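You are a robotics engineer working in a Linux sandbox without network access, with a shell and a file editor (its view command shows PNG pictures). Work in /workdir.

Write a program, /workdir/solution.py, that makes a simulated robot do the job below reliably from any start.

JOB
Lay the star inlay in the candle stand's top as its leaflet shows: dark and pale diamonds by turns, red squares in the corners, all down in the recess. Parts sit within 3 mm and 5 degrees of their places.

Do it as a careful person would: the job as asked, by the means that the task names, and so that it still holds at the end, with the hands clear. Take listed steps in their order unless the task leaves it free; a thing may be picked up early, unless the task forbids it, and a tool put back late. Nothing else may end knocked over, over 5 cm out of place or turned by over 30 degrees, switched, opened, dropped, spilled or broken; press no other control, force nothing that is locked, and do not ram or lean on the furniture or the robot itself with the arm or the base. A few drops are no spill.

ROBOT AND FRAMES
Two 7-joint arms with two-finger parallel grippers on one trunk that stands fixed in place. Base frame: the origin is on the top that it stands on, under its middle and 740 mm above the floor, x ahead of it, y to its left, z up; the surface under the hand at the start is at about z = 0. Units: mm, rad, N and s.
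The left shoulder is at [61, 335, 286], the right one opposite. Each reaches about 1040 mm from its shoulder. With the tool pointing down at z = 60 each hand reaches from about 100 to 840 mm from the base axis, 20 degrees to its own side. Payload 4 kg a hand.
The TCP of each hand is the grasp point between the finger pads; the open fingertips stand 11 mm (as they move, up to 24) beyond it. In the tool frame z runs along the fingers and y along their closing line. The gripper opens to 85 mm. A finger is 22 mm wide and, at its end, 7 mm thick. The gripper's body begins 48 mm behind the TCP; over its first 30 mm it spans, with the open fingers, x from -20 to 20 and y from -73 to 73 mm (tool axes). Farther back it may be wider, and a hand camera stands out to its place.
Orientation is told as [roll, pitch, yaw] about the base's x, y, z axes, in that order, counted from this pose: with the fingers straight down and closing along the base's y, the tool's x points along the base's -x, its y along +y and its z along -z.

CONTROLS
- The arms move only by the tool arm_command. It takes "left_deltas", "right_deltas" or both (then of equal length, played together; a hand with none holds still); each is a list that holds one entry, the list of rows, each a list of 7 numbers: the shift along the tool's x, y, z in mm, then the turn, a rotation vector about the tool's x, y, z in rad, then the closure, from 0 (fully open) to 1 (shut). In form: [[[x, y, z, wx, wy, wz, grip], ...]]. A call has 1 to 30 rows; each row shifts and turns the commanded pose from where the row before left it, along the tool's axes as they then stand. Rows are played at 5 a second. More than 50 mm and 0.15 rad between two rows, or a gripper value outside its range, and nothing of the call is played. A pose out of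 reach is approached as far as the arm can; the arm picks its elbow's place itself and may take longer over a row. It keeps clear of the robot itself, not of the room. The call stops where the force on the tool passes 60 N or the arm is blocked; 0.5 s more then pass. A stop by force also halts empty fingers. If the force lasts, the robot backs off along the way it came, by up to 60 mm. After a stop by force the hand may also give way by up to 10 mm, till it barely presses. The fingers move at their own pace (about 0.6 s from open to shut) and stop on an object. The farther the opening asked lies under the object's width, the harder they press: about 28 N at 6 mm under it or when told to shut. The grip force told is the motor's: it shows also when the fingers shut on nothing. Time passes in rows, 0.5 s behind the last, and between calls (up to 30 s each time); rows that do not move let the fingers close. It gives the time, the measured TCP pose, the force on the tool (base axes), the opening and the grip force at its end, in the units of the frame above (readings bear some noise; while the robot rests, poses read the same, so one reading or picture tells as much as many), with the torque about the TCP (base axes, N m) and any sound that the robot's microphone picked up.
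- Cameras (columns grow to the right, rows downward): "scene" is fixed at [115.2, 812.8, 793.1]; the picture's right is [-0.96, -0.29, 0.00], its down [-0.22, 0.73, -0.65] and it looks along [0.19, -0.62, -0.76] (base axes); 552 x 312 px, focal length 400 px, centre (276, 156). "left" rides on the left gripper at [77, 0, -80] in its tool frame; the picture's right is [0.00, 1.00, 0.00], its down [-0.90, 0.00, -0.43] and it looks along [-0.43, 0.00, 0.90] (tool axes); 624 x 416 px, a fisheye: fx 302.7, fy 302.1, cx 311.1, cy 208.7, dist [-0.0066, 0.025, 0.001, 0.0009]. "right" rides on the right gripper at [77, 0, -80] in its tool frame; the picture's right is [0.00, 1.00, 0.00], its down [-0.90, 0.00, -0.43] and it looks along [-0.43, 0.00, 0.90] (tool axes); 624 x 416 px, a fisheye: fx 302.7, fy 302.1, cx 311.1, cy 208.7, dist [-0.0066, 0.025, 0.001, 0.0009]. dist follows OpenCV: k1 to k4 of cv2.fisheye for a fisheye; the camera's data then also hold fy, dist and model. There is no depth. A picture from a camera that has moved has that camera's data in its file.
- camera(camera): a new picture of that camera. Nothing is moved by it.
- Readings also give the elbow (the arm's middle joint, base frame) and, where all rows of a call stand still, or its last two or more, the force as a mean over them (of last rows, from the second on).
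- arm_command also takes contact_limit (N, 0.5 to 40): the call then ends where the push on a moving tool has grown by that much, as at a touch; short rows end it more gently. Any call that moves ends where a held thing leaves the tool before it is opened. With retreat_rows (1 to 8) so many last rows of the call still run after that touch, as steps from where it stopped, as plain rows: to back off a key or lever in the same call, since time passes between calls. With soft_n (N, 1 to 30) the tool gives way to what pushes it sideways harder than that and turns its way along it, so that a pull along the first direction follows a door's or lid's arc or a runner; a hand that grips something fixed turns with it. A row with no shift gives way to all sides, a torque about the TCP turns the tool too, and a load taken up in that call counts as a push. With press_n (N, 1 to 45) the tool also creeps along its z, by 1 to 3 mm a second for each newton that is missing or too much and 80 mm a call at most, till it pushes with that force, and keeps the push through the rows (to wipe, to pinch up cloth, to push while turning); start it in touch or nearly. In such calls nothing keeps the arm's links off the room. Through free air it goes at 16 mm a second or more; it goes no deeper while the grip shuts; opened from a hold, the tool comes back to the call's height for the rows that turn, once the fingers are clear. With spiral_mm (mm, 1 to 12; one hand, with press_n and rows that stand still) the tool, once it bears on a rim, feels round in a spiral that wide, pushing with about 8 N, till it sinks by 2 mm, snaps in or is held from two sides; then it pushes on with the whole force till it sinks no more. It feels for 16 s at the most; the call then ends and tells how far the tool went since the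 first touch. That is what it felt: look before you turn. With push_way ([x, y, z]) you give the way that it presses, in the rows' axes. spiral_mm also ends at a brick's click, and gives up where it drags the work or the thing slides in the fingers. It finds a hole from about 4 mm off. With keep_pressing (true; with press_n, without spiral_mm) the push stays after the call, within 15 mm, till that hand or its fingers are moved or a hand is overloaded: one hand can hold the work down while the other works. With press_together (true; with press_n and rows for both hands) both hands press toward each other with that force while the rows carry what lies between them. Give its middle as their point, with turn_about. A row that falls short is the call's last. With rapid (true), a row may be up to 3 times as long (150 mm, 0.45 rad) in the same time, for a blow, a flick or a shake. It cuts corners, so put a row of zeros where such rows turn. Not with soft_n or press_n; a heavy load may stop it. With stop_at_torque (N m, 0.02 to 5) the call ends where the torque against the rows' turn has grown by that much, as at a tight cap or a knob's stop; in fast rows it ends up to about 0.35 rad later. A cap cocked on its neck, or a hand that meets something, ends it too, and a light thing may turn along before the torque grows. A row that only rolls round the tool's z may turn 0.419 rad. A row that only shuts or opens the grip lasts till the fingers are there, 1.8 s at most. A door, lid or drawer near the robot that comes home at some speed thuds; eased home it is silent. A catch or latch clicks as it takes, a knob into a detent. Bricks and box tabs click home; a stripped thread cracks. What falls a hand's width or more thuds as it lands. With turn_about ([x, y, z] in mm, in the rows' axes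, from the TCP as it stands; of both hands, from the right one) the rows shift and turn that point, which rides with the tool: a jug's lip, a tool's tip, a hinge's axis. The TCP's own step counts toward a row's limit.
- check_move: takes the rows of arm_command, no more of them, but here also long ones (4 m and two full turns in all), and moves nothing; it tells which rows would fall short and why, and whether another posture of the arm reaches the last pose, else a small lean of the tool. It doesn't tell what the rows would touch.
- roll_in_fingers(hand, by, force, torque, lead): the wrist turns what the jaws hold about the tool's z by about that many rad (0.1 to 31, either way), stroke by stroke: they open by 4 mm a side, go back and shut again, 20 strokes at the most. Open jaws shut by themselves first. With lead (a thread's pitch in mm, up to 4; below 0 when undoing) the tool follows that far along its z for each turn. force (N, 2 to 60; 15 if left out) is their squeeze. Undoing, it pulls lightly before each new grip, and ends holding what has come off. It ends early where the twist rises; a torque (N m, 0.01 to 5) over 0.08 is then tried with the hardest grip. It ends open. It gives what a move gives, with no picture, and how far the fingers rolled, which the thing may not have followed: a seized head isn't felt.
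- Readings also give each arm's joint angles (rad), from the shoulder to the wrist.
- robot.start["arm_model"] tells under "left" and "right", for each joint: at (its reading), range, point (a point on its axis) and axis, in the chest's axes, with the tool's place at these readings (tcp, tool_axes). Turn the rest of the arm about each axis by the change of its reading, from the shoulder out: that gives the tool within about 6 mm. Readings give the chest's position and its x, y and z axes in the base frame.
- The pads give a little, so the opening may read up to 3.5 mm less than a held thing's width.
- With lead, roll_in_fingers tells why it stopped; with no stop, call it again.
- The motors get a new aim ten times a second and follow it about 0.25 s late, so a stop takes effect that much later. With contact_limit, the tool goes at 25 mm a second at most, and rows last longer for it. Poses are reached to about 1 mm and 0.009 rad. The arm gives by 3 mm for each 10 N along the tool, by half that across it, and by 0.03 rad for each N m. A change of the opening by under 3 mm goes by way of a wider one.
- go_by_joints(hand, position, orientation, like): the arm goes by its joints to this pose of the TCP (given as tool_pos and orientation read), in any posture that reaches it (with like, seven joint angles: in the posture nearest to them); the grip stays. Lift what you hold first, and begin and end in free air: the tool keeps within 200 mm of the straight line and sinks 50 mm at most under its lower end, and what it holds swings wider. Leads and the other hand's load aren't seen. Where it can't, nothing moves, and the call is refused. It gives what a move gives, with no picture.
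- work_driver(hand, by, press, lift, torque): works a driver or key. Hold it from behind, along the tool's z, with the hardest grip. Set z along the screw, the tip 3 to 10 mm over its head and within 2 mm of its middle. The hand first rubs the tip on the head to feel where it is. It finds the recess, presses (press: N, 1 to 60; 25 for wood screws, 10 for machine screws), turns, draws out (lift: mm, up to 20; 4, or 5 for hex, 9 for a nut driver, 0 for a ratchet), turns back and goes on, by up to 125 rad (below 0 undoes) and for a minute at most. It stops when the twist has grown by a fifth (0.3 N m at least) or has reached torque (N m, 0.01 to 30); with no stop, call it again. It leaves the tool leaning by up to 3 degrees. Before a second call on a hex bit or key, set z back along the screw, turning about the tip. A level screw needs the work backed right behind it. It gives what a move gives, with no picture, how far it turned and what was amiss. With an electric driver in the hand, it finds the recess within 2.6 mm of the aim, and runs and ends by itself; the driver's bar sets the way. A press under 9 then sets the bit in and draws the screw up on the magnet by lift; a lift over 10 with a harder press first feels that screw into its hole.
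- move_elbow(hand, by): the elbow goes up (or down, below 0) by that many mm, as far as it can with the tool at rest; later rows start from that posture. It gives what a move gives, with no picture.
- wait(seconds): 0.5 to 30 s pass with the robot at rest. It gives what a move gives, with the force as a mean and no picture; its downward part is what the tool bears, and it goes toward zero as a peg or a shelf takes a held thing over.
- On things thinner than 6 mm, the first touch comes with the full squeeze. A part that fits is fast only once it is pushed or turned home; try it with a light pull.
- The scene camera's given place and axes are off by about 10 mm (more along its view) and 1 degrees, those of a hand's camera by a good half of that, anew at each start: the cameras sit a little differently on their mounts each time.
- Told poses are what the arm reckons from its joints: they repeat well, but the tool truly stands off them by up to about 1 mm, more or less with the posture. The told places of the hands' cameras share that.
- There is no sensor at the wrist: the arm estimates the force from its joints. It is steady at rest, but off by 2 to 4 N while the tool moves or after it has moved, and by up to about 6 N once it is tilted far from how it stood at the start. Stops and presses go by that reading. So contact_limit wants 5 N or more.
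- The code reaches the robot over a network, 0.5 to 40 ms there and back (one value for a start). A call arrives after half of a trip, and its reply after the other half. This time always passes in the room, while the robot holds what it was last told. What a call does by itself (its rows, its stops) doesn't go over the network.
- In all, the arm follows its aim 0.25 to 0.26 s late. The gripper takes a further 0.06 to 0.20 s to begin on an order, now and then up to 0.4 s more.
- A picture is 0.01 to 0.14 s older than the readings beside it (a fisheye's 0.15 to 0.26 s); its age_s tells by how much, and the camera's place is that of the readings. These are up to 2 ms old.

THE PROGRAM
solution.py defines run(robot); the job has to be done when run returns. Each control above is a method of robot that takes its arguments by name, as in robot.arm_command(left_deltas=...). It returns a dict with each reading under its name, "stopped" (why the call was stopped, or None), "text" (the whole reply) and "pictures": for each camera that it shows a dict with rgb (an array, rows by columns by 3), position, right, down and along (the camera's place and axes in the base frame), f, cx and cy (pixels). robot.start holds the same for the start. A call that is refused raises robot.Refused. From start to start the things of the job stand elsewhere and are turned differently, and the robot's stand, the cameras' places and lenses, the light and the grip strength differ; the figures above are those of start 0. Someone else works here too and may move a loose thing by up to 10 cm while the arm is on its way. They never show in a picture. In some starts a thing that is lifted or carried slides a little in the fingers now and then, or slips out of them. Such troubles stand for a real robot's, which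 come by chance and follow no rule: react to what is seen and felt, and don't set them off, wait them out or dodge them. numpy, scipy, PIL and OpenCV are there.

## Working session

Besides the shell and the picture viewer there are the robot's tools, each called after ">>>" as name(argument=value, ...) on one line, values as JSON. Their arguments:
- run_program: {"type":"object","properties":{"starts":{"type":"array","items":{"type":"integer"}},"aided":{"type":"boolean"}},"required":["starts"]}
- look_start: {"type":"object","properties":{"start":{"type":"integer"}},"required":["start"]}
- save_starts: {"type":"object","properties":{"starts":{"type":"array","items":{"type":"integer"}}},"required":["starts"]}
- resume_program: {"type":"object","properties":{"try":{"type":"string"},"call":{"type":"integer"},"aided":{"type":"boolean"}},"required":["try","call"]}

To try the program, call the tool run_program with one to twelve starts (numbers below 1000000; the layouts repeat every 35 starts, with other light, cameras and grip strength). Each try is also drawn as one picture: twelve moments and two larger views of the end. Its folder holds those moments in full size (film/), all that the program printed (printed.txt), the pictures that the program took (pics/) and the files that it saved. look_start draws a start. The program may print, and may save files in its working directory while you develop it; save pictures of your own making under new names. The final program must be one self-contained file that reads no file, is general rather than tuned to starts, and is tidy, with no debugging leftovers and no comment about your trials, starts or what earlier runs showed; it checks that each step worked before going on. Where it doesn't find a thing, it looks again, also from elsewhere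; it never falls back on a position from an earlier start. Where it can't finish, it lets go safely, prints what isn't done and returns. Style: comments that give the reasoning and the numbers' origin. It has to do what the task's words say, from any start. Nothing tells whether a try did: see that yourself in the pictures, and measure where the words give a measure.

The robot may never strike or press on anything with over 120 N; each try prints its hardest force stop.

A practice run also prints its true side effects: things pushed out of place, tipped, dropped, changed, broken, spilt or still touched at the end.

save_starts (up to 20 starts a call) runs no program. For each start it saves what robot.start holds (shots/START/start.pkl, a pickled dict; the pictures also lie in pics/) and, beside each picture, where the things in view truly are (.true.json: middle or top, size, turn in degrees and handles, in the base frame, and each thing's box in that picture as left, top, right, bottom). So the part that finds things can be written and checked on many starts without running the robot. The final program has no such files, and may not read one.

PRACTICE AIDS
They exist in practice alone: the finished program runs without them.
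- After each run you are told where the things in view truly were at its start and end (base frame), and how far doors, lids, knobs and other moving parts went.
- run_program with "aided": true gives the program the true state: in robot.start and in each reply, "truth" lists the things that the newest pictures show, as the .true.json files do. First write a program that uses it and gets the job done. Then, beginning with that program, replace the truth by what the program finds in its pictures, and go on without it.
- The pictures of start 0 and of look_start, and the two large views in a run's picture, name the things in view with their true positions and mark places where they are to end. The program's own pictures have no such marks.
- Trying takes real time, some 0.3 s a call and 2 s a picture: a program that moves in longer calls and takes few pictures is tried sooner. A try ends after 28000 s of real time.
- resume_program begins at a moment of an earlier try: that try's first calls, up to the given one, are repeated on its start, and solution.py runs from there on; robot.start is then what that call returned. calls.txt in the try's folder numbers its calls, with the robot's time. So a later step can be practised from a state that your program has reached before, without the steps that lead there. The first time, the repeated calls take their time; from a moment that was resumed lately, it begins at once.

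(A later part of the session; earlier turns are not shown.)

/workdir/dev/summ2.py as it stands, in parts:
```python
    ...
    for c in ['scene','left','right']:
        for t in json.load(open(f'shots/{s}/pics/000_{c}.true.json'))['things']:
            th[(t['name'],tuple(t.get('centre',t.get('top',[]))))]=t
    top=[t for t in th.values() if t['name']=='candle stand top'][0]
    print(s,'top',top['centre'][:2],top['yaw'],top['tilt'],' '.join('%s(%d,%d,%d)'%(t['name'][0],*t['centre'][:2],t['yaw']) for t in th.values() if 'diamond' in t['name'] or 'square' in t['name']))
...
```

View /workdir/view/a.png

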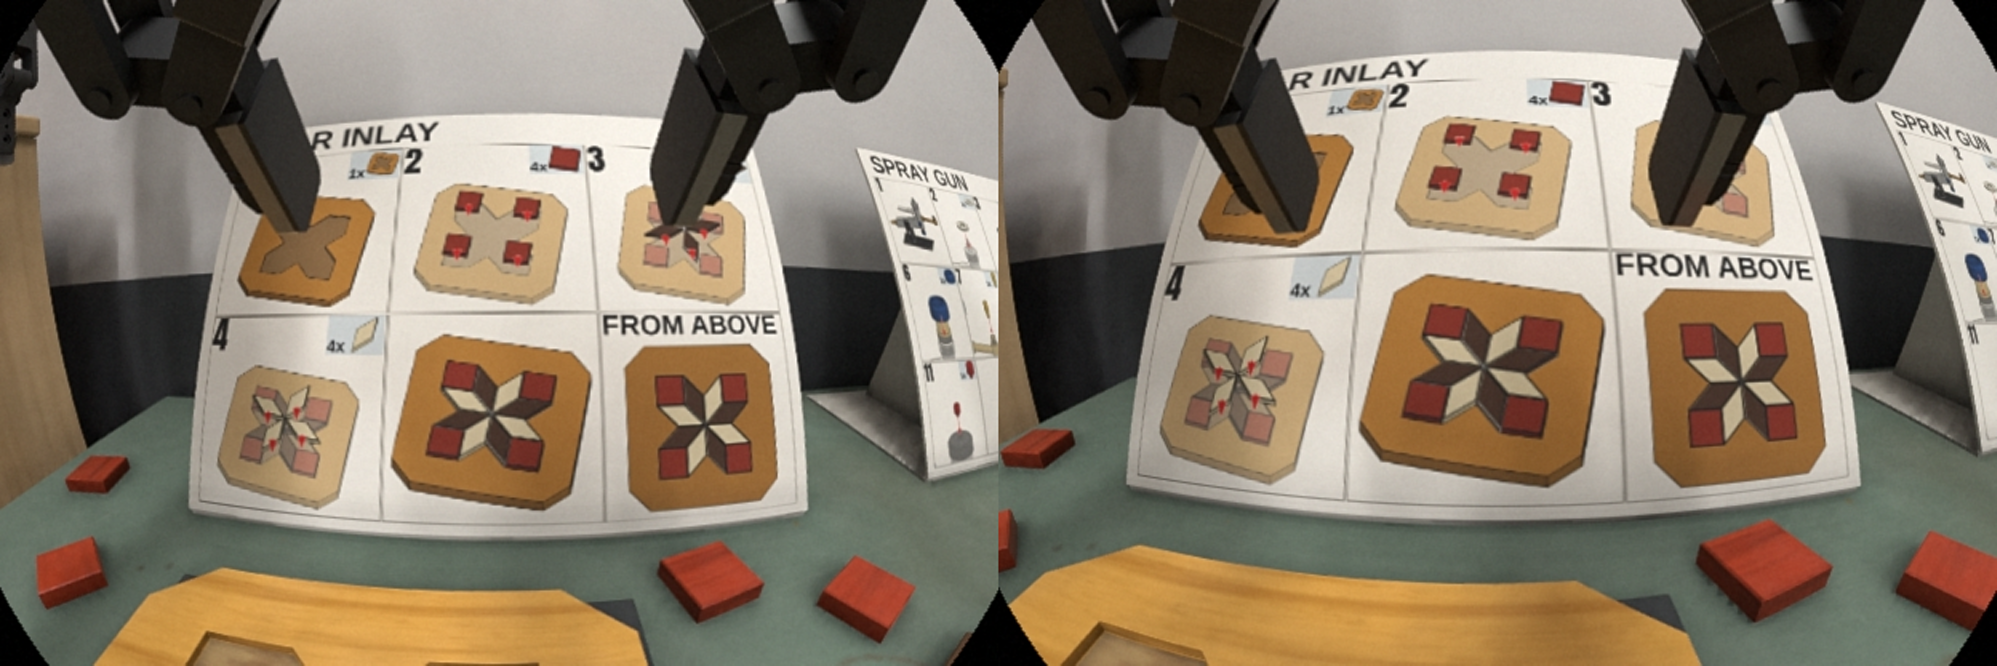

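View /workdir/view/b.png

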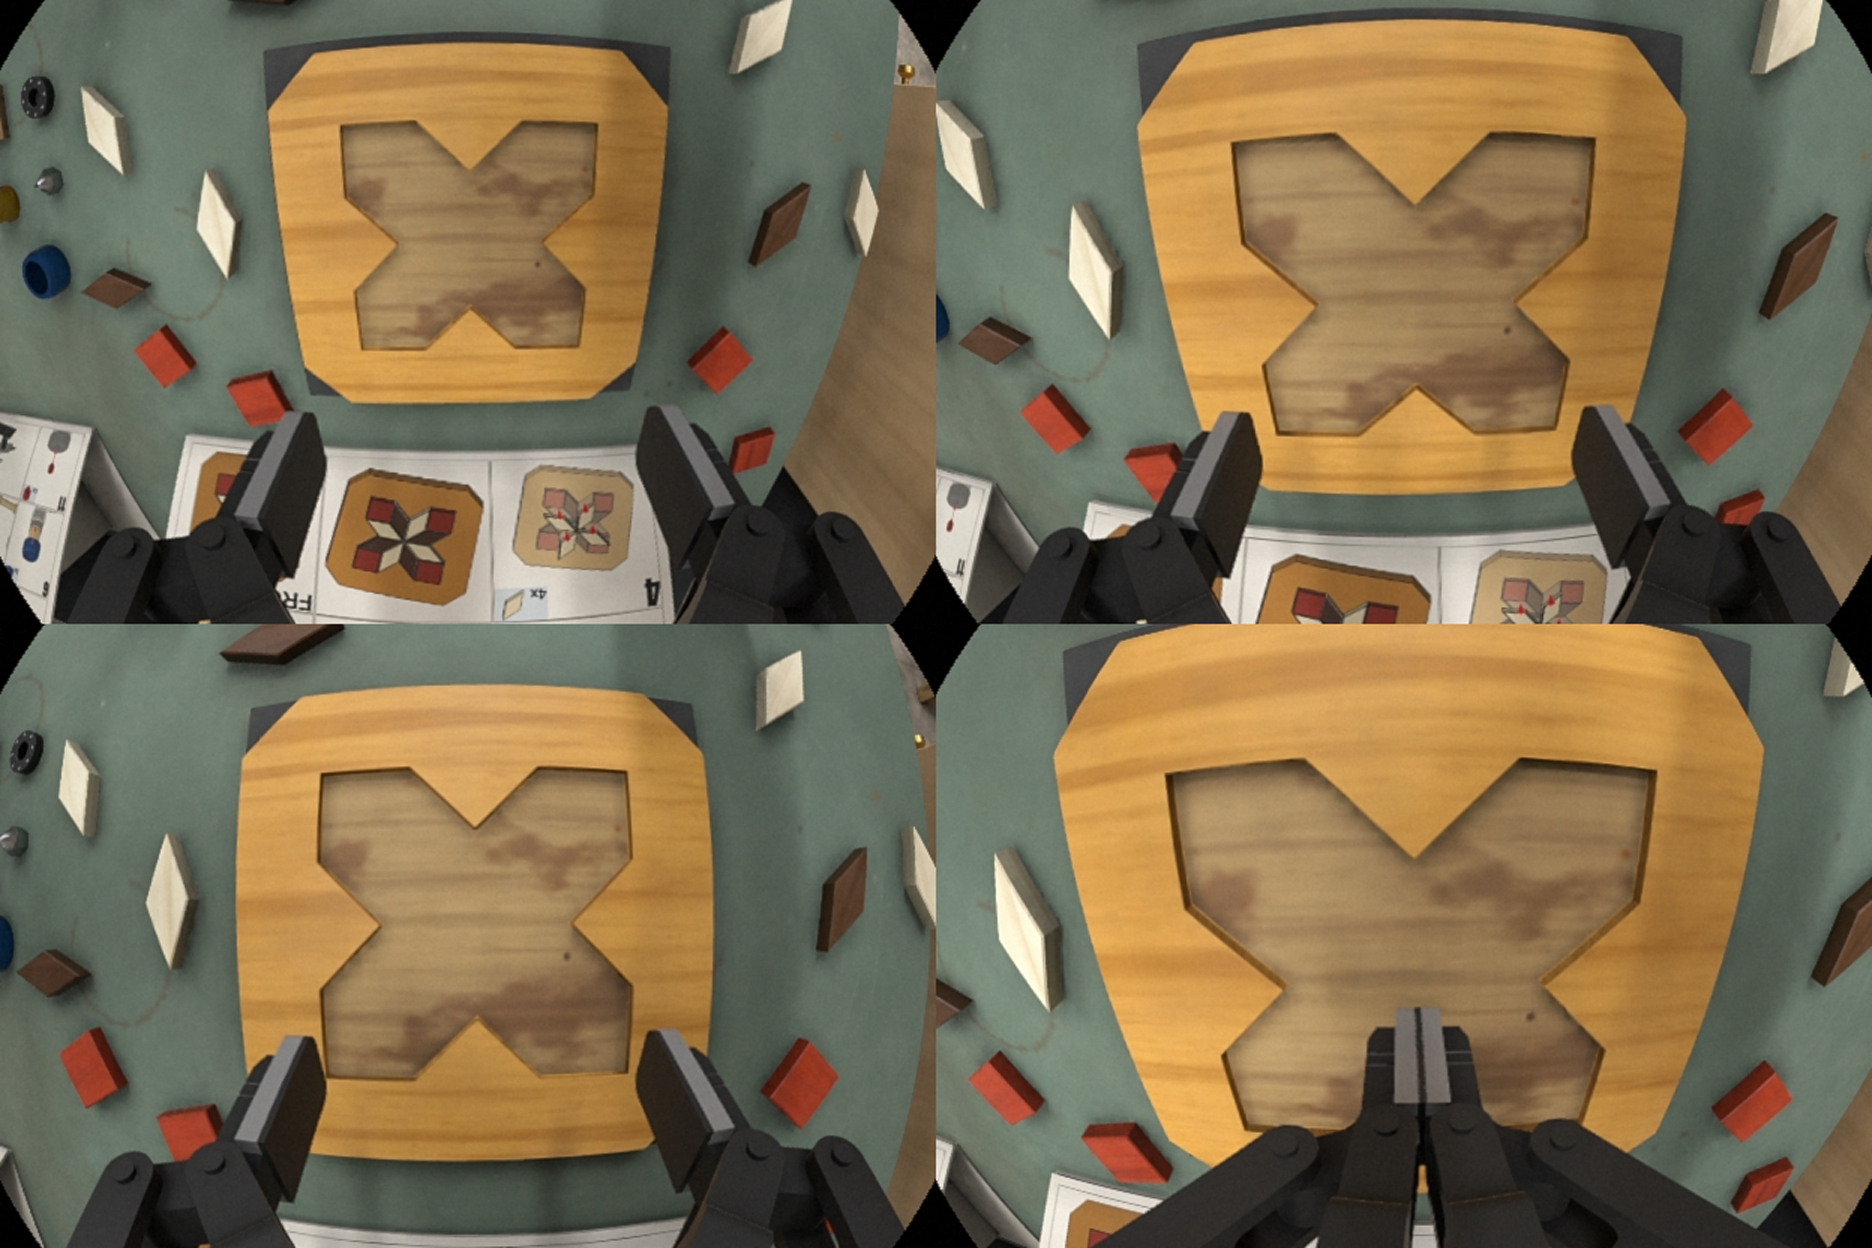

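```bash
cd /workdir; cat > dev/camlib.py <<'E'
import numpy as np, cv2, json
def load(path):
    c=json.load(open(path+'.json')); c['rgb']=cv2.imread(path+'.png')[:,:,::-1].copy()
    for k in ['position','right','down','along']: c[k]=np.array(c[k],float)
    return c
def project(c,P):
    d=np.asarray(P,float)-c['position']
    x,y,z=d@c['right'],d@c['down'],d@c['along']
    if c.get('model')=='fisheye':
        r=np.hypot(x,y)+1e-9; th=np.arctan2(r,z); k=c['dist']; t2=th*th
        s=th*(1+t2*(k[0]+t2*(k[1]+t2*(k[2]+t2*k[3]))))/r
        return np.stack([c['cx']+c['f']*x*s,c['cy']+c['fy']*y*s],-1)
    return np.stack([c['cx']+c['f']*x/z,c['cy']+c['f']*y/z],-1)
def rect(c,x0,x1,y0,y1,z,res):
    xs=np.arange(x1,x0,-res); ys=np.arange(y1,y0,-res)
    P=np.stack([*np.meshgrid(xs,ys,indexing='ij'),np.full((len(xs),len(ys)),z)],-1)
    uv=project(c,P).astype(np.float32)
    return cv2.remap(c['rgb'],uv[...,0],uv[...,1],cv2.INTER_CUBIC)
E
cat > dev/t1.py <<'E'
from camlib import *
ims=[]
for s in range(35):
    t=[t for c in ['scene','left','right'] for t in json.load(open(f'shots/{s}/pics/000_{c}.true.json'))['things']]
    top=[a for a in t if a['name']=='candle stand top'][0]['centre']
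    lf=[a for a in t if a['name']=='inlay leaflet']
    cx,cy=(lf[0]['centre'][:2] if lf else ((619 if top[0]>=330 or s in(10,21,8,7,4) else 569),top[1]))
    best=None
    cam='right' if top[1]<300 else 'scene'
    c=load(f'shots/{s}/pics/000_{cam}')
    u=np.arange(220,-220,-1.8); v=np.arange(200,0,-1.8)
    V,U=np.meshgrid(v,u,indexing='ij')
    P=np.stack([cx-96+V*0.42,cy+U,V*0.907],-1)
    uv=project(c,P).astype(np.float32)
    im=cv2.remap(c['rgb'],uv[...,0],uv[...,1],cv2.INTER_CUBIC)
    im=cv2.resize(im,None,fx=1.5,fy=1.5,interpolation=cv2.INTER_CUBIC)
    cv2.putText(im,str(s),(2,14),0,0.5,(255,0,255),2)
    ims.append(im)
M=np.vstack([np.hstack(ims[i:i+5]) for i in range(0,35,5)])
cv2.imwrite('view/a.png',M[:,:,::-1])
c=load('runs/003_start0/pics/006_right')
cv2.imwrite('view/b.png',cv2.resize(c['rgb'][::-1,::-1,::-1][150:320,220:540],None,fx=4,fy=4,interpolation=cv2.INTER_CUBIC))
E
PYTHONPATH=dev python3 dev/t1.py
```

```text
Traceback (most recent call last):
  File "/workdir/dev/t1.py", line 1, in <module>
    from camlib import *
  File "/workdir/dev/camlib.py", line 1, in <module>
    import numpy as np, cv2, json
ModuleNotFoundError: No module named 'cv2'
```

View /workdir/view/a.png

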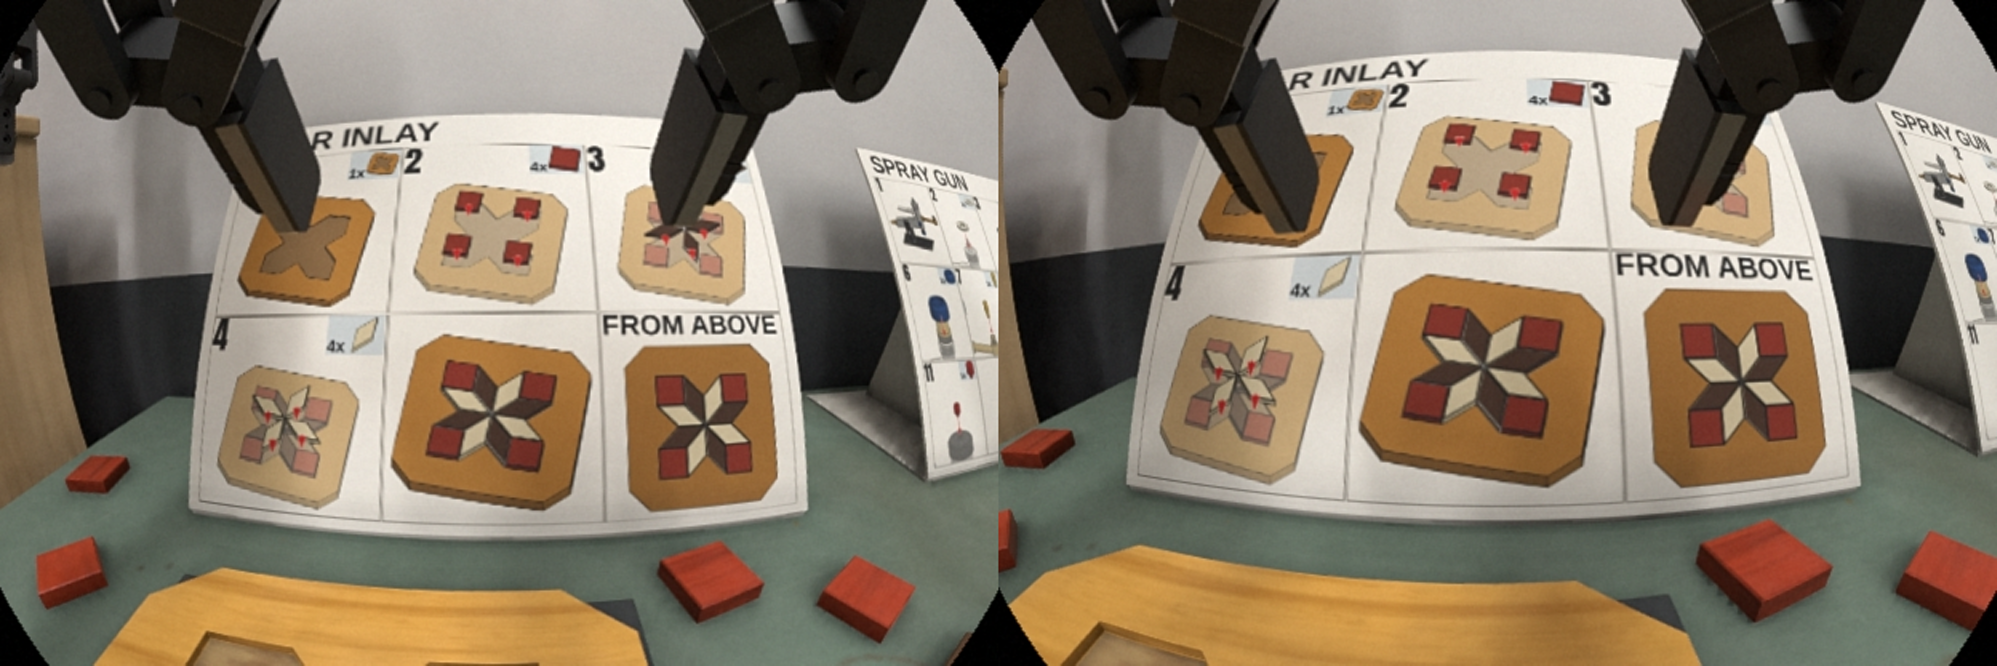

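View /workdir/view/b.png

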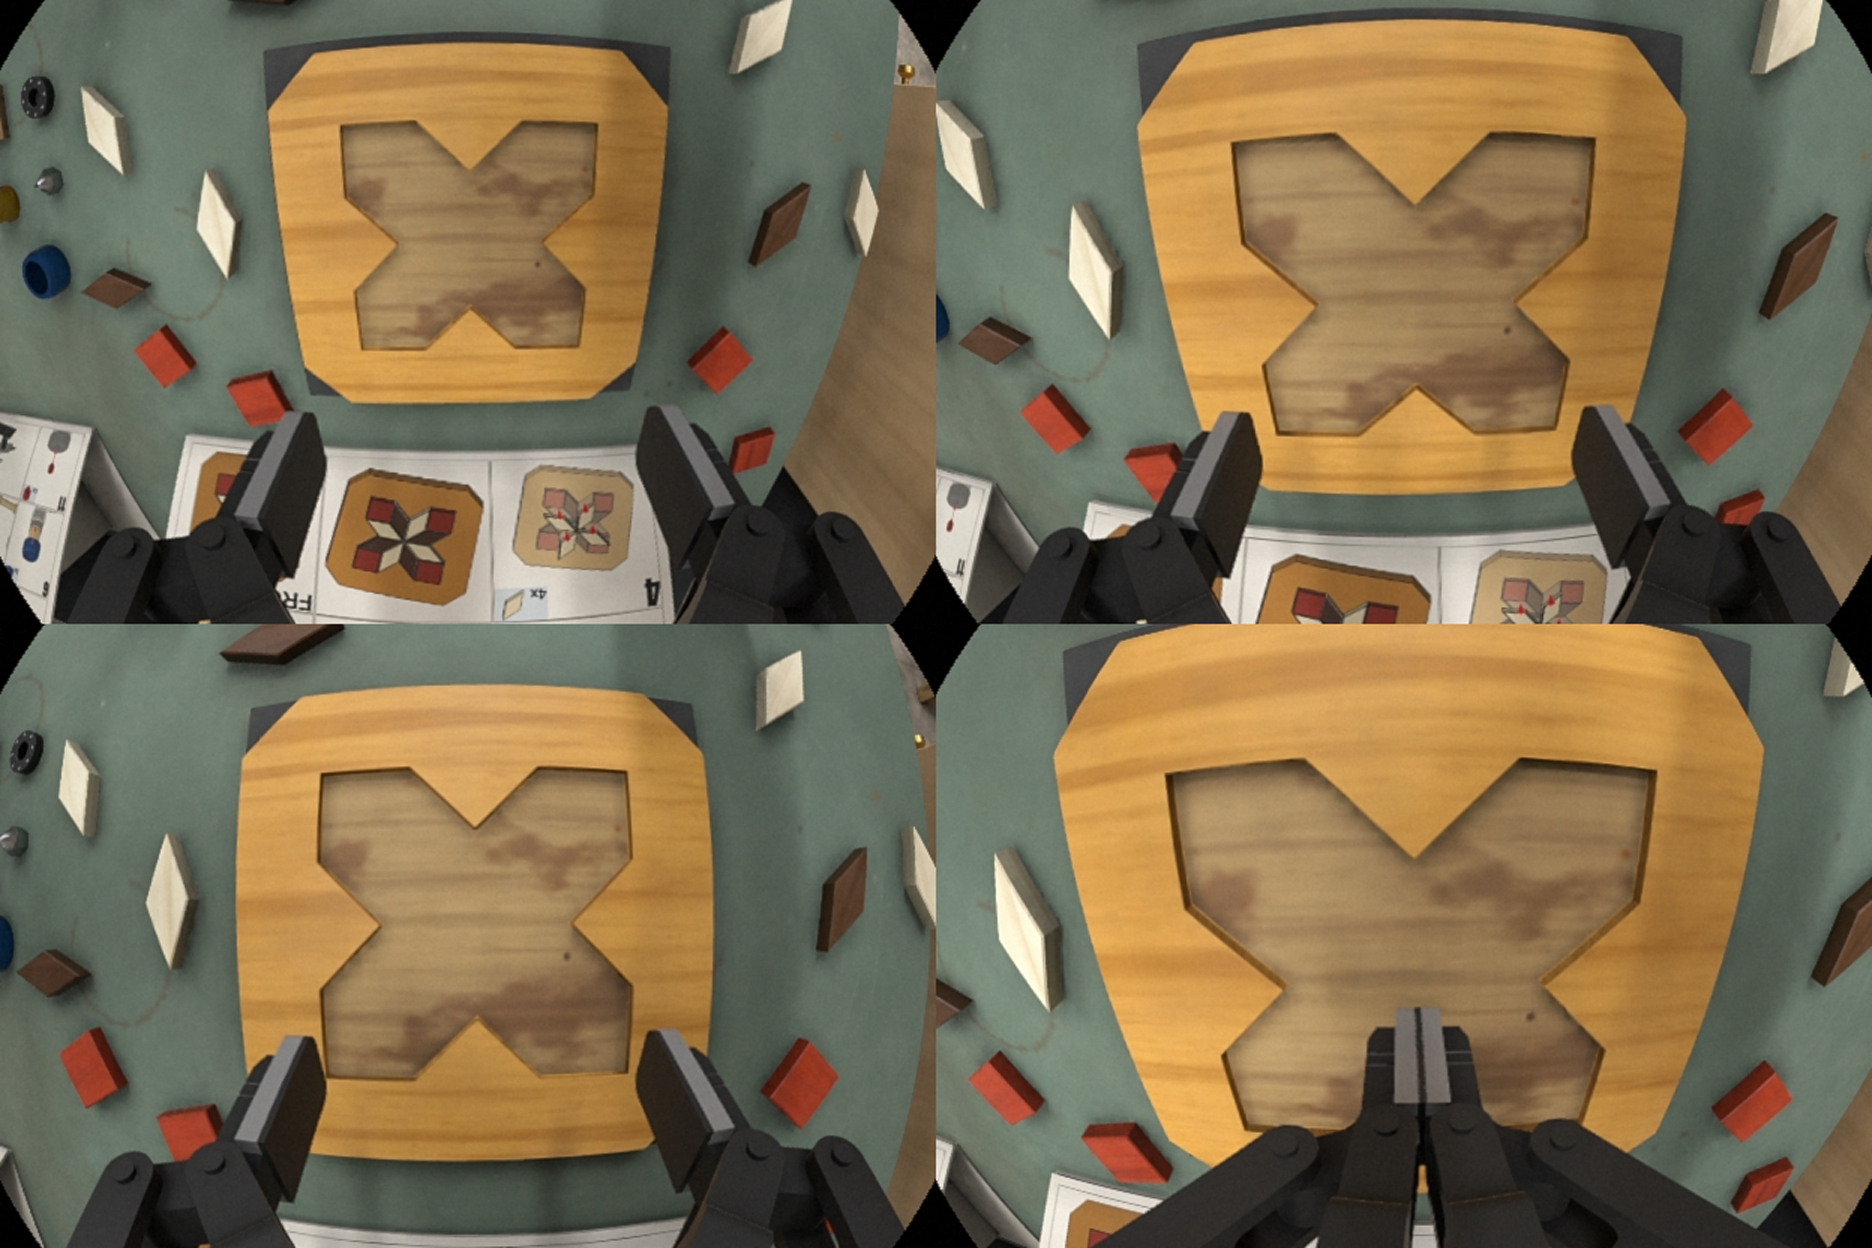

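```bash
cd /workdir; python3 dev/t1.py && echo ok
```

```text
ok
```

View /workdir/view/a.png

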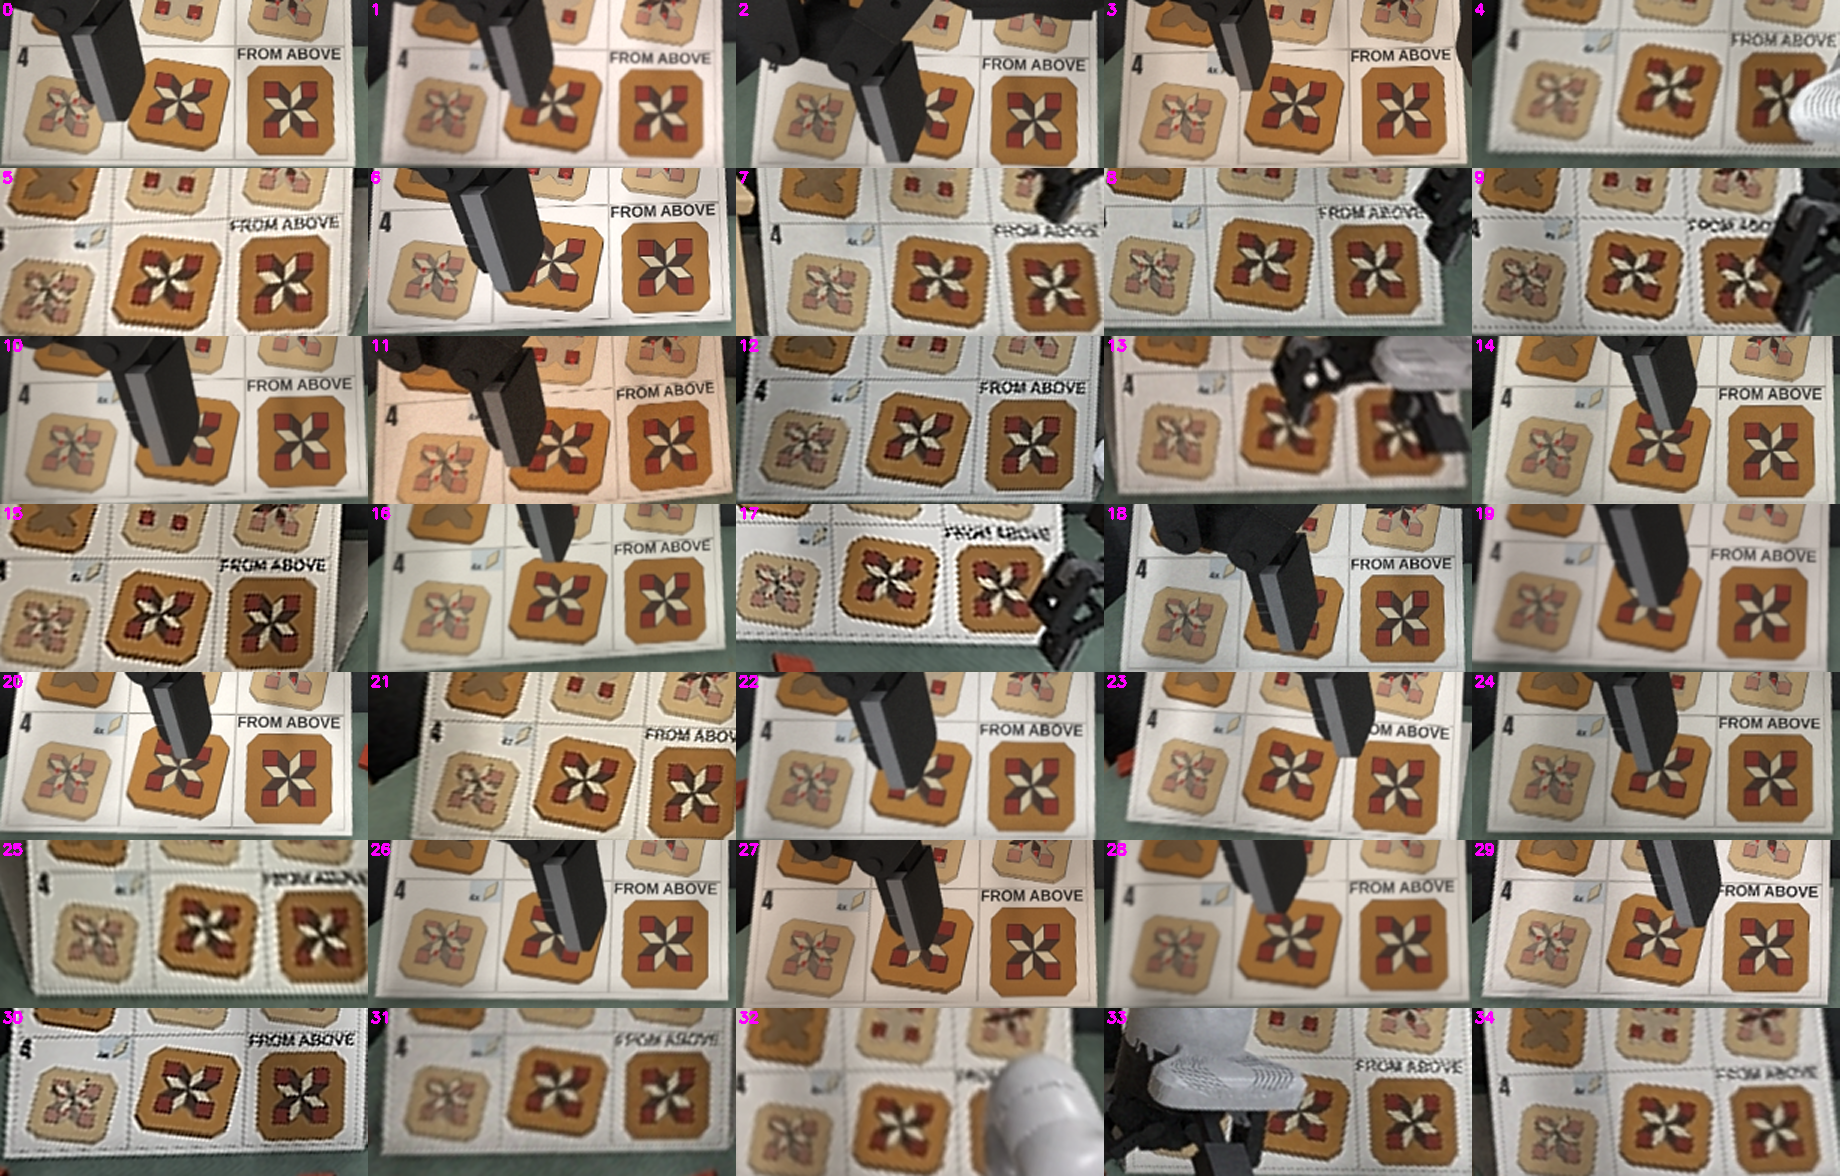

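View /workdir/view/b.png

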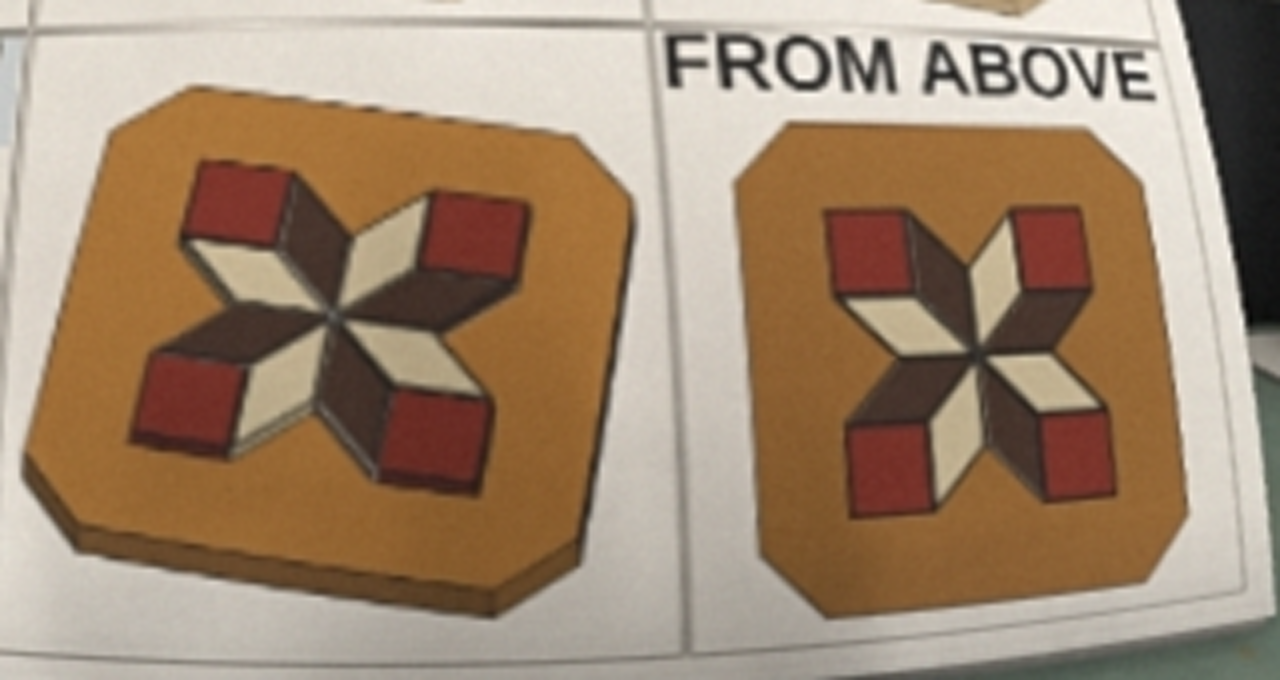

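```bash
cd /workdir; cat > dev/t2.py <<'E'
from camlib import *
from scipy.optimize import least_squares
from scipy.spatial.transform import Rotation as Rot
from scipy.ndimage import map_coordinates, gaussian_filter1d
cams=[load(f'runs/003_start0/pics/{k}_right') for k in ['009','011','013','015','002']]
def rot(a): return np.array([[np.cos(a),-np.sin(a)],[np.sin(a),np.cos(a)]])
def recess(H,N,T):
    q=np.array([[N,0],[H,T],[H,H],[T,H]])
    return np.vstack([q@rot(k*np.pi/2).T for k in range(4)])
def outline(O,C):
    q=np.array([[O,C],[C,O]])
    return np.vstack([q@rot(k*np.pi/2).T for k in range(4)])
def samples(poly,n=8):
    t=np.linspace(0.12,0.88,n)[None,:,None]
    a=poly[:,None];b=np.roll(poly,-1,0)[:,None]
    d=(b-a)/np.linalg.norm(b-a,axis=-1,keepdims=True)
    nn=np.concatenate([d[...,1:],-d[...,:1]],-1)+0*t
    return (a+(b-a)*t).reshape(-1,2),nn.reshape(-1,2)
def model(x):
    p1,n1=samples(recess(*x[3:6]));p2,n2=samples(outline(115,x[6]))
    p=np.vstack([p1,p2]);n=np.vstack([n1,-n2]) # n points to the bright rim
    R=rot(x[2]);p=p@R.T+x[:2];n=n@R.T
    return np.c_[p,np.full(len(p),24.)],np.c_[n,np.zeros(len(p))]
def corr(c,x,i):
    A=np.stack([c['right'],c['down'],c['along']],1)
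    d=dict(c);d['position']=c['position']+A@x[7:10]+x[13+3*i:16+3*i];A=A@Rot.from_rotvec(x[10:13]).as_matrix()
    d['right'],d['down'],d['along']=A.T
    return d
x=np.r_[340,195,0,73,44,30,88,np.zeros(6),np.zeros(3*len(cams))]
for it,w in enumerate([14,10,6,3,2,2,2]):
    obs=[]
    P,N=model(x)
    for i,c in enumerate(cams):
        cc=corr(c,x,i);u=project(cc,P);T=np.c_[-N[:,1],N[:,0],N[:,2]]
        t=project(cc,P+T)-u;t/=np.linalg.norm(t,axis=1,keepdims=True);n=np.c_[t[:,1],-t[:,0]]
        n*=np.sign(((project(cc,P+N)-u)*n).sum(1))[:,None]
        s=np.arange(-w-1,w+1.01,0.25)
        q=u[:,None,None]+n[:,None,None]*s[None,:,None,None]+t[:,None,None]*np.arange(-2,3)[None,None,:,None]
        im=c['rgb'][...,0].astype(float)
        v=map_coordinates(im,[q[...,1],q[...,0]],order=3).mean(-1)
        g=gaussian_filter1d(v,2,axis=1,order=1)
        k=g[:,4:-4].argmax(1)+4;r=np.arange(len(k))
        off=(g[r,k-1]-g[r,k+1])/(2*(g[r,k-1]-2*g[r,k]+g[r,k+1])-1e-9)
        ok=(g[r,k]>2)&(abs(off)<1)&(v[:,-1]>140)&(u[:,1]>3)
        obs.append((ok,u+n*(s[k]+off*.25)[:,None],n))
    def res(x):
        P,N=model(x)
        return np.concatenate([((project(corr(c,x,i),P)-o[1])*o[2]).sum(1)[o[0]] for i,(c,o) in enumerate(zip(cams,obs))]+[x[7:10]/20,x[10:13]/0.05,x[13:]/0.5,(x[:2]-[340,195])/1])
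    r=least_squares(res,x,loss='soft_l1',f_scale=0.3);x=r.x
    print(np.round(x,3),np.median(abs(r.fun)),len(r.fun))
P,N=model(x)
for i,(c,o) in enumerate(zip(cams,obs)):
    e=((project(corr(c,x,i),P)-o[1])*o[2]).sum(1);e[~o[0]]=np.nan
    print(np.round(np.nanmedian(e.reshape(-1,8),1),2))
E
python3 dev/t2.py 2>&1 | grep -v Warn
```

```text
  print(np.round(np.nanmedian(e.reshape(-1,8),1),2))
[ 3.40262e+02  1.94995e+02  4.00000e-03  7.21730e+01  4.28220e+01
  2.92470e+01  8.48750e+01 -2.90000e+00 -6.69000e-01  1.07600e+00
 -2.00000e-03 -4.00000e-03  9.00000e-03  1.27100e+00  3.13000e-01
 -3.10000e-02 -1.21500e+00 -1.20300e+00  3.00000e-01  1.00300e+00
 -4.03000e-01 -1.87200e+00 -1.71300e+00  6.62000e-01  2.03000e-01
 -5.10000e-02  9.00000e-03 -1.01000e+00] 0.20077652768560866 893
[ 3.40264e+02  1.94993e+02 -1.00000e-03  7.22070e+01  4.27920e+01
  2.92400e+01  8.49400e+01 -2.34000e+00 -9.25000e-01  8.58000e-01
 -2.00000e-03 -6.00000e-03  1.40000e-02  1.52000e+00  2.96000e-01
 -3.40000e-02 -9.84000e-01 -1.27600e+00  3.02000e-01  1.22700e+00
 -4.05000e-01 -2.09900e+00 -1.46100e+00  5.29000e-01  2.13000e-01
 -5.30000e-02  1.30000e-02 -9.66000e-01] 0.17961079294145044 893
[ 3.40262e+02  1.94994e+02 -0.00000e+00  7.22000e+01  4.27840e+01
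  2.92380e+01  8.49800e+01 -2.31500e+00 -7.07000e-01  9.09000e-01
 -2.00000e-03 -6.00000e-03  1.30000e-02  1.45800e+00  2.92000e-01
 -2.10000e-02 -1.09000e+00 -1.30300e+00  2.93000e-01  1.14500e+00
 -4.11000e-01 -2.03900e+00 -1.59600e+00  4.88000e-01  1.64000e-01
 -5.20000e-02  1.50000e-02 -9.12000e-01] 0.17680672944011566 894
[ 3.40263e+02  1.94994e+02 -3.00000e-03  7.22030e+01  4.27800e+01
  2.92410e+01  8.49820e+01 -2.11200e+00 -8.04000e-01  8.56000e-01
 -2.00000e-03 -7.00000e-03  1.60000e-02  1.59000e+00  2.89000e-01
 -1.70000e-02 -9.77000e-01 -1.29000e+00  2.96000e-01  1.22300e+00
 -3.58000e-01 -2.13600e+00 -1.48300e+00  5.01000e-01  1.52000e-01
 -5.30000e-02  1.20000e-02 -9.13000e-01] 0.17645024631162348 893
[ 3.40264e+02  1.94993e+02 -1.00000e-03  7.22100e+01  4.27920e+01
  2.92400e+01  8.49280e+01 -2.18700e+00 -1.00300e+00  8.42000e-01
 -3.00000e-03 -7.00000e-03  1.40000e-02  1.53900e+00  2.77000e-01
 -4.10000e-02 -9.49000e-01 -1.33100e+00  2.95000e-01  1.24500e+00
 -4.34000e-01 -2.07600e+00 -1.41900e+00  4.40000e-01  2.54000e-01
 -5.40000e-02  1.90000e-02 -9.47000e-01] 0.17460259322649063 888
[ 3.40264e+02  1.94993e+02 -1.00000e-03  7.22080e+01  4.27910e+01
  2.92400e+01  8.49360e+01 -2.19100e+00 -9.69000e-01  8.46000e-01
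 -2.00000e-03 -7.00000e-03  1.40000e-02  1.54100e+00  2.80000e-01
 -3.80000e-02 -9.58000e-01 -1.32200e+00  2.94000e-01  1.23900e+00
 -4.22000e-01 -2.07700e+00 -1.43300e+00  4.53000e-01  2.37000e-01
 -5.30000e-02  1.80000e-02 -9.44000e-01] 0.17600039088840289 889
[ 3.40264e+02  1.94993e+02 -1.00000e-03  7.22100e+01  4.27920e+01
  2.92400e+01  8.49280e+01 -2.18600e+00 -1.00500e+00  8.42000e-01
 -3.00000e-03 -7.00000e-03  1.40000e-02  1.54000e+00  2.77000e-01
 -4.10000e-02 -9.48000e-01 -1.33100e+00  2.95000e-01  1.24600e+00
 -4.34000e-01 -2.07600e+00 -1.41800e+00  4.40000e-01  2.55000e-01
 -5.40000e-02  1.90000e-02 -9.46000e-01] 0.17474355314430018 888
[ 0.01  0.23 -0.06  0.11 -0.07 -0.32  0.43  0.22  0.06  0.05 -0.1  -0.19
  0.12 -0.18  0.16  0.09 -0.29 -0.02  0.23  0.06  0.24  0.03  0.02 -0.33]
[ 0.02  0.05 -0.11  0.04  0.14  0.01  0.29 -0.18  0.03 -0.02  0.04  0.09
 -0.13 -0.12 -0.04  0.15  0.33  0.11  0.1  -0.09 -0.21 -0.1   0.28  0.28]
[ 0.14  0.93  0.34  0.28 -0.86 -0.53 -0.02  0.19  0.31  0.4  -0.34 -0.91
  1.09  1.26  0.03  1.78 -1.63  0.08  1.64  0.98  1.09 -0.4    nan -1.49]
[  nan   nan -1.17 -0.01  0.05  0.29  0.02 -0.39 -0.48 -0.43  0.21 -0.34
  0.2  -1.24 -2.01   nan  2.    0.29 -1.29   nan -1.    0.87   nan   nan]
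[ 0.3   0.05 -0.09 -0.09 -0.02 -0.08  0.23  0.04 -0.08  0.19 -0.16 -0.26
 -0.02 -0.26  0.01  0.08  0.03  0.    0.11 -0.07  0.    0.02  0.05 -0.03]
```

```bash
cd /workdir; cat > dev/explib.py <<'E'
import numpy as np, time, pickle
from scipy.spatial.transform import Rotation as Rot
np.set_printoptions(suppress=True,linewidth=200)
R0=np.diag([-1.,1,-1])
def rpy2R(o): return Rot.from_euler('xyz',o).as_matrix()@R0
def R2rpy(R): return Rot.from_matrix(R@R0).as_euler('xyz')
class B:
    def __init__(s,robot):
        s.r=robot; s.last=robot.start; s.grip={'left':0.,'right':0.}
        s.cmd={h:s.pose(h) for h in s.grip}; s.log=[]
    def pose(s,h): return np.array(s.last[h+'_tool_pos']),rpy2R(s.last[h+'_orientation'])
    def rows(s,h,p,R,step=40,ang=0.14,grip=None):
        p0,Ra=s.cmd[h]
        rv=Rot.from_matrix(Ra.T@R).as_rotvec()
        n=int(max(1,np.ceil(np.linalg.norm(np.array(p)-p0)/step),np.ceil(np.linalg.norm(rv)/ang)))
        g=s.grip[h] if grip is None else grip
        s.grip[h]=g
        out=[];Rc=Ra
        for i in range(n):
            out.append([*map(float,Rc.T@(np.array(p)-p0)/n),*map(float,rv/n),g])
            Rc=Rc@Rot.from_rotvec(rv/n).as_matrix()
        s.cmd[h]=(np.array(p,float),R)
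        return out
    def rep(s,h,tag=''):
        l=s.last;p,R=s.cmd[h];q,Q=s.pose(h)
        print(tag,h[0],np.round(p,1),'err',np.round(q-p,1),np.round(1000*Rot.from_matrix(Q@R.T).as_rotvec()).astype(int),'q',l[h+'_joint angles'],'F',l[h+'_force'],'w',l[h+'_width'],l[h+'_finger_force'],l['stopped'] or '','t',l['t'])
    def move(s,h,p,o,step=40,grip=None,hold=0,**kw):
        R=rpy2R(o) if np.size(o)==3 else o
        rows=s.rows(h,p,R,step,grip=grip)
        rows+=[[0,0,0,0,0,0,s.grip[h]]]*hold
        for i in range(0,len(rows),30):
            s.last=s.r.arm_command(**{h+'_deltas':[rows[i:i+30]]},**kw)
        s.rep(h)
        if s.last['stopped']: s.cmd[h]=(s.pose(h)[0],R)
        return s.last
    def wait(s,h,t=0.5):
        s.last=s.r.wait(seconds=t); s.rep(h,'wait')
    def pic(s,h):
        c=s.r.camera(camera=h)['pictures'][h]; s.log.append((h,{k:v for k,v in s.last.items() if k not in('pictures',)},c)); return c
E
cat > dev/e2.py <<'E'
def run(robot):
    b=B(robot);h='right'
    b.move(h,[340,195,100],[0,0,0]); b.wait(h); b.wait(h); b.wait(h,2)
    b.move(h,[340,195,100],[0,0,0]);
    for i in range(1,9): b.move(h,[340+0.25*i,195,100],[0,0,0])
    for i in range(7,-1,-1): b.move(h,[340+0.25*i,195,100],[0,0,0])
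    for i in range(1,7): b.move(h,[340,195+0.3*i,100],[0,0,0])
    for i in range(5,-1,-1): b.move(h,[340,195+0.3*i,100],[0,0,0])
    for i in range(1,7): b.move(h,[340,195,100],[0,0,0.003*i])
    for i in range(5,-1,-1): b.move(h,[340,195,100],[0,0,0.003*i])
    for k in range(2):
        for i in range(1,9): b.move(h,[340,195,100-3*i],[0,0,0],step=1 if k else 3)
        b.move(h,[340,195,100],[0,0,0])
    b.move(h,[340,195,80],[0,0,0],step=1,contact_limit=6)
    b.move(h,[340,195,100],[0,0,0])
    b.move(h,[340,195,80],[0,0,0],step=5)
    b.wait(h)
E
cat dev/explib.py dev/e2.py > solution.py
```

```text
(no output)
```

>>> run_program(starts=[0])

```text
start 0: the program ran to its end; ended at 59 s after 67 calls; force stops 0; side effects: none; picture: runs/004_start0/film.png
truly, at the start (base frame, mm): candle stand top middle [340.0, 195.0, 14.0], turned -90.0 degrees; walnut diamond middle [86.0, 440.0, 7.0], turned -177.0 degrees; holly diamond middle [195.0, 386.0, 7.0], turned 145.0 degrees; walnut diamond middle [325.0, 421.0, 7.0], turned 149.0 degrees; holly diamond middle [309.0, 510.0, 7.0], turned -159.0 degrees; walnut diamond middle [173.0, 85.0, 7.0], turned -83.0 degrees; holly diamond middle [245.0, -61.0, 7.0], turned 23.0 degrees; walnut diamond middle [367.0, -88.0, 7.0], turned -90.0 degrees; holly diamond middle [324.0, 27.0, 7.0], turned 2.0 degrees; padauk square middle [547.0, 468.0, 7.0], turned -170.0 degrees; padauk square middle [439.0, 394.0, 7.0], turned 50.0 degrees; padauk square middle [468.0, 27.0, 7.0], turned -76.0 degrees; padauk square middle [430.0, -56.0, 7.0], turned -62.0 degrees; inlay leaflet middle [616.0, 141.0, 133.0], turned -91.0 degrees; retaining ring middle [347.0, -165.0, 12.0], turned -90.0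 degrees; fluid nozzle middle [273.0, -135.0, 11.0], turned -90.0 degrees
truly, at the end (base frame, mm): candle stand top middle [340.0, 195.0, 14.0], turned -90.0 degrees; walnut diamond middle [86.0, 440.0, 7.0], turned -177.0 degrees; holly diamond middle [195.0, 386.0, 7.0], turned 145.0 degrees; walnut diamond middle [325.0, 421.0, 7.0], turned 149.0 degrees; holly diamond middle [309.0, 510.0, 7.0], turned -159.0 degrees; walnut diamond middle [173.0, 85.0, 7.0], turned -83.0 degrees; holly diamond middle [245.0, -61.0, 7.0], turned 23.0 degrees; walnut diamond middle [367.0, -88.0, 7.0], turned -90.0 degrees; holly diamond middle [324.0, 27.0, 7.0], turned 2.0 degrees; padauk square middle [547.0, 468.0, 7.0], turned -170.0 degrees; padauk square middle [439.0, 394.0, 7.0], turned 50.0 degrees; padauk square middle [468.0, 27.0, 7.0], turned -76.0 degrees; padauk square middle [430.0, -56.0, 7.0], turned -62.0 degrees; inlay leaflet middle [616.0, 141.0, 133.0], turned -91.0 degrees; fluid nozzle middle [273.0, -135.0, 11.0], turned -90.0 degrees; retaining ring middle [347.0, -165.0, 12.0], turned -90.0 degrees
truly, parts that move: right pull-out support slides from 0 (shut) to 260 (open) mm: 0 at the start, 0 to 0 on the way, 0 at the end
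1.07, 0.88, -0.017, 1.222, 0.016, 1.038, 2.051] F [1.9, -0.1, 0.6] w 85.1 0.1  t 38.8
 r [340. 195.  82.] err [ 0.1  1.2 -0.2] [ 0  0 -2] q [1.07, 0.885, -0.017, 1.223, 0.016, 1.031, 2.051] F [1.8, -1.1, 0.9] w 85.1 0.1  t 39.5
 r [340. 195.  79.] err [-0.1  1.  -0.3] [ 0  0 -2] q [1.07, 0.89, -0.019, 1.225, 0.017, 1.026, 2.049] F [1.9, -1.3, 0.5] w 85.1 0.1  t 40.2
 r [340. 195.  76.] err [-0.3  0.8 -0.5] [ 0  0 -2] q [1.07, 0.894, -0.019, 1.229, 0.017, 1.019, 2.049] F [1.9, -1.6, 0.3] w 85.1 0.1  t 41.0
 r [340. 195. 100.] err [-0.6  0.  -0.4] [ 2  0 -2] q [1.066, 0.86, -0.024, 1.211, 0.021, 1.068, 2.046] F [1.9, -0.1, 0.2] w 85.1 0.1  t 41.6
 r [340. 195.  97.] err [-0.7  0.3 -0.9] [ 0  0 -2] q [1.079, 0.866, -0.002, 1.213, 0.002, 1.063, 2.058] F [2.4, 0.5, 0.8] w 85.1 0.0  t 42.8
 r [340. 195.  94.] err [-0.5  0.9  0. ] [ 0  0 -2] q [1.079, 0.867, -0.003, 1.215, 0.002, 1.058, 2.058] F [1.8, -0.1, 1.7] w 85.1 0.0  t 43.9
 r [340. 195.  91.] err [-0.5  0.6 -0.1] [ 0  0 -2] q [1.079, 0.873, -0.003, 1.216, 0.003, 1.051, 2.058] F [1.5, -1.0, 1.6] w 85.1 0.1  t 45.0
 r [340. 195.  88.] err [-0.4  0.7 -0.7] [ 0  0 -2] q [1.077, 0.878, -0.005, 1.22, 0.003, 1.044, 2.058] F [1.5, -0.6, 1.8] w 85.1 0.0  t 46.1
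 r [340. 195.  85.] err [-0.3  1.  -0.1] [ 0  0 -2] q [1.077, 0.881, -0.005, 1.222, 0.003, 1.038, 2.058] F [1.4, -0.3, 2.6] w 85.1 0.1  t 47.2
 r [340. 195.  82.] err [-0.3  1.  -0.8] [ 0  0 -2] q [1.077, 0.885, -0.005, 1.223, 0.005, 1.031, 2.058] F [2.0, -0.7, 2.3] w 85.1 0.0  t 48.3
 r [340. 195.  79.] err [0.  1.3 0.1] [ 2  0 -2] q [1.077, 0.888, -0.005, 1.225, 0.005, 1.026, 2.058] F [1.6, 0.0, 2.5] w 85.1 0.0  t 49.4
 r [340. 195.  76.] err [0.2 0.9 0.4] [ 0  0 -2] q [1.075, 0.892, -0.007, 1.229, 0.005, 1.021, 2.056] F [2.1, -0.5, 2.4] w 85.1 0.0  t 50.5
 r [340. 195. 100.] err [-0.2  0.7  0.3] [ 2 -2 -2] q [1.073, 0.86, -0.012, 1.21, 0.01, 1.07, 2.054] F [2.5, 0.5, 0.7] w 85.1 0.2  t 51.2
 r [340. 195.  80.] err [-0.1  0.9 -0.2] [ 0  0 -2] q [1.072, 0.887, -0.016, 1.225, 0.014, 1.028, 2.051] F [1.5, -0.2, 1.5] w 85.1 0.2  t 55.7
 r [340. 195. 100.] err [-0.6  0.5  0. ] [ 2  0 -2] q [1.07, 0.86, -0.021, 1.211, 0.017, 1.068, 2.049] F [1.5, -0.8, 1.9] w 85.1 0.1  t 56.4
 r [340. 195.  80.] err [-0.2  1.  -0.1] [ 2  0 -2] q [1.068, 0.888, -0.024, 1.225, 0.023, 1.028, 2.046] F [1.6, -0.2, 1.5] w 85.1 0.1  t 57.7
wait r [340. 195.  80.] err [-0.3  0.8  0. ] [ 2  0 -2] q [1.068, 0.887, -0.024, 1.227, 0.023, 1.028, 2.046] F [1.5, -0.2, 1.1] w 85.1 0.0  t 58.7
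```

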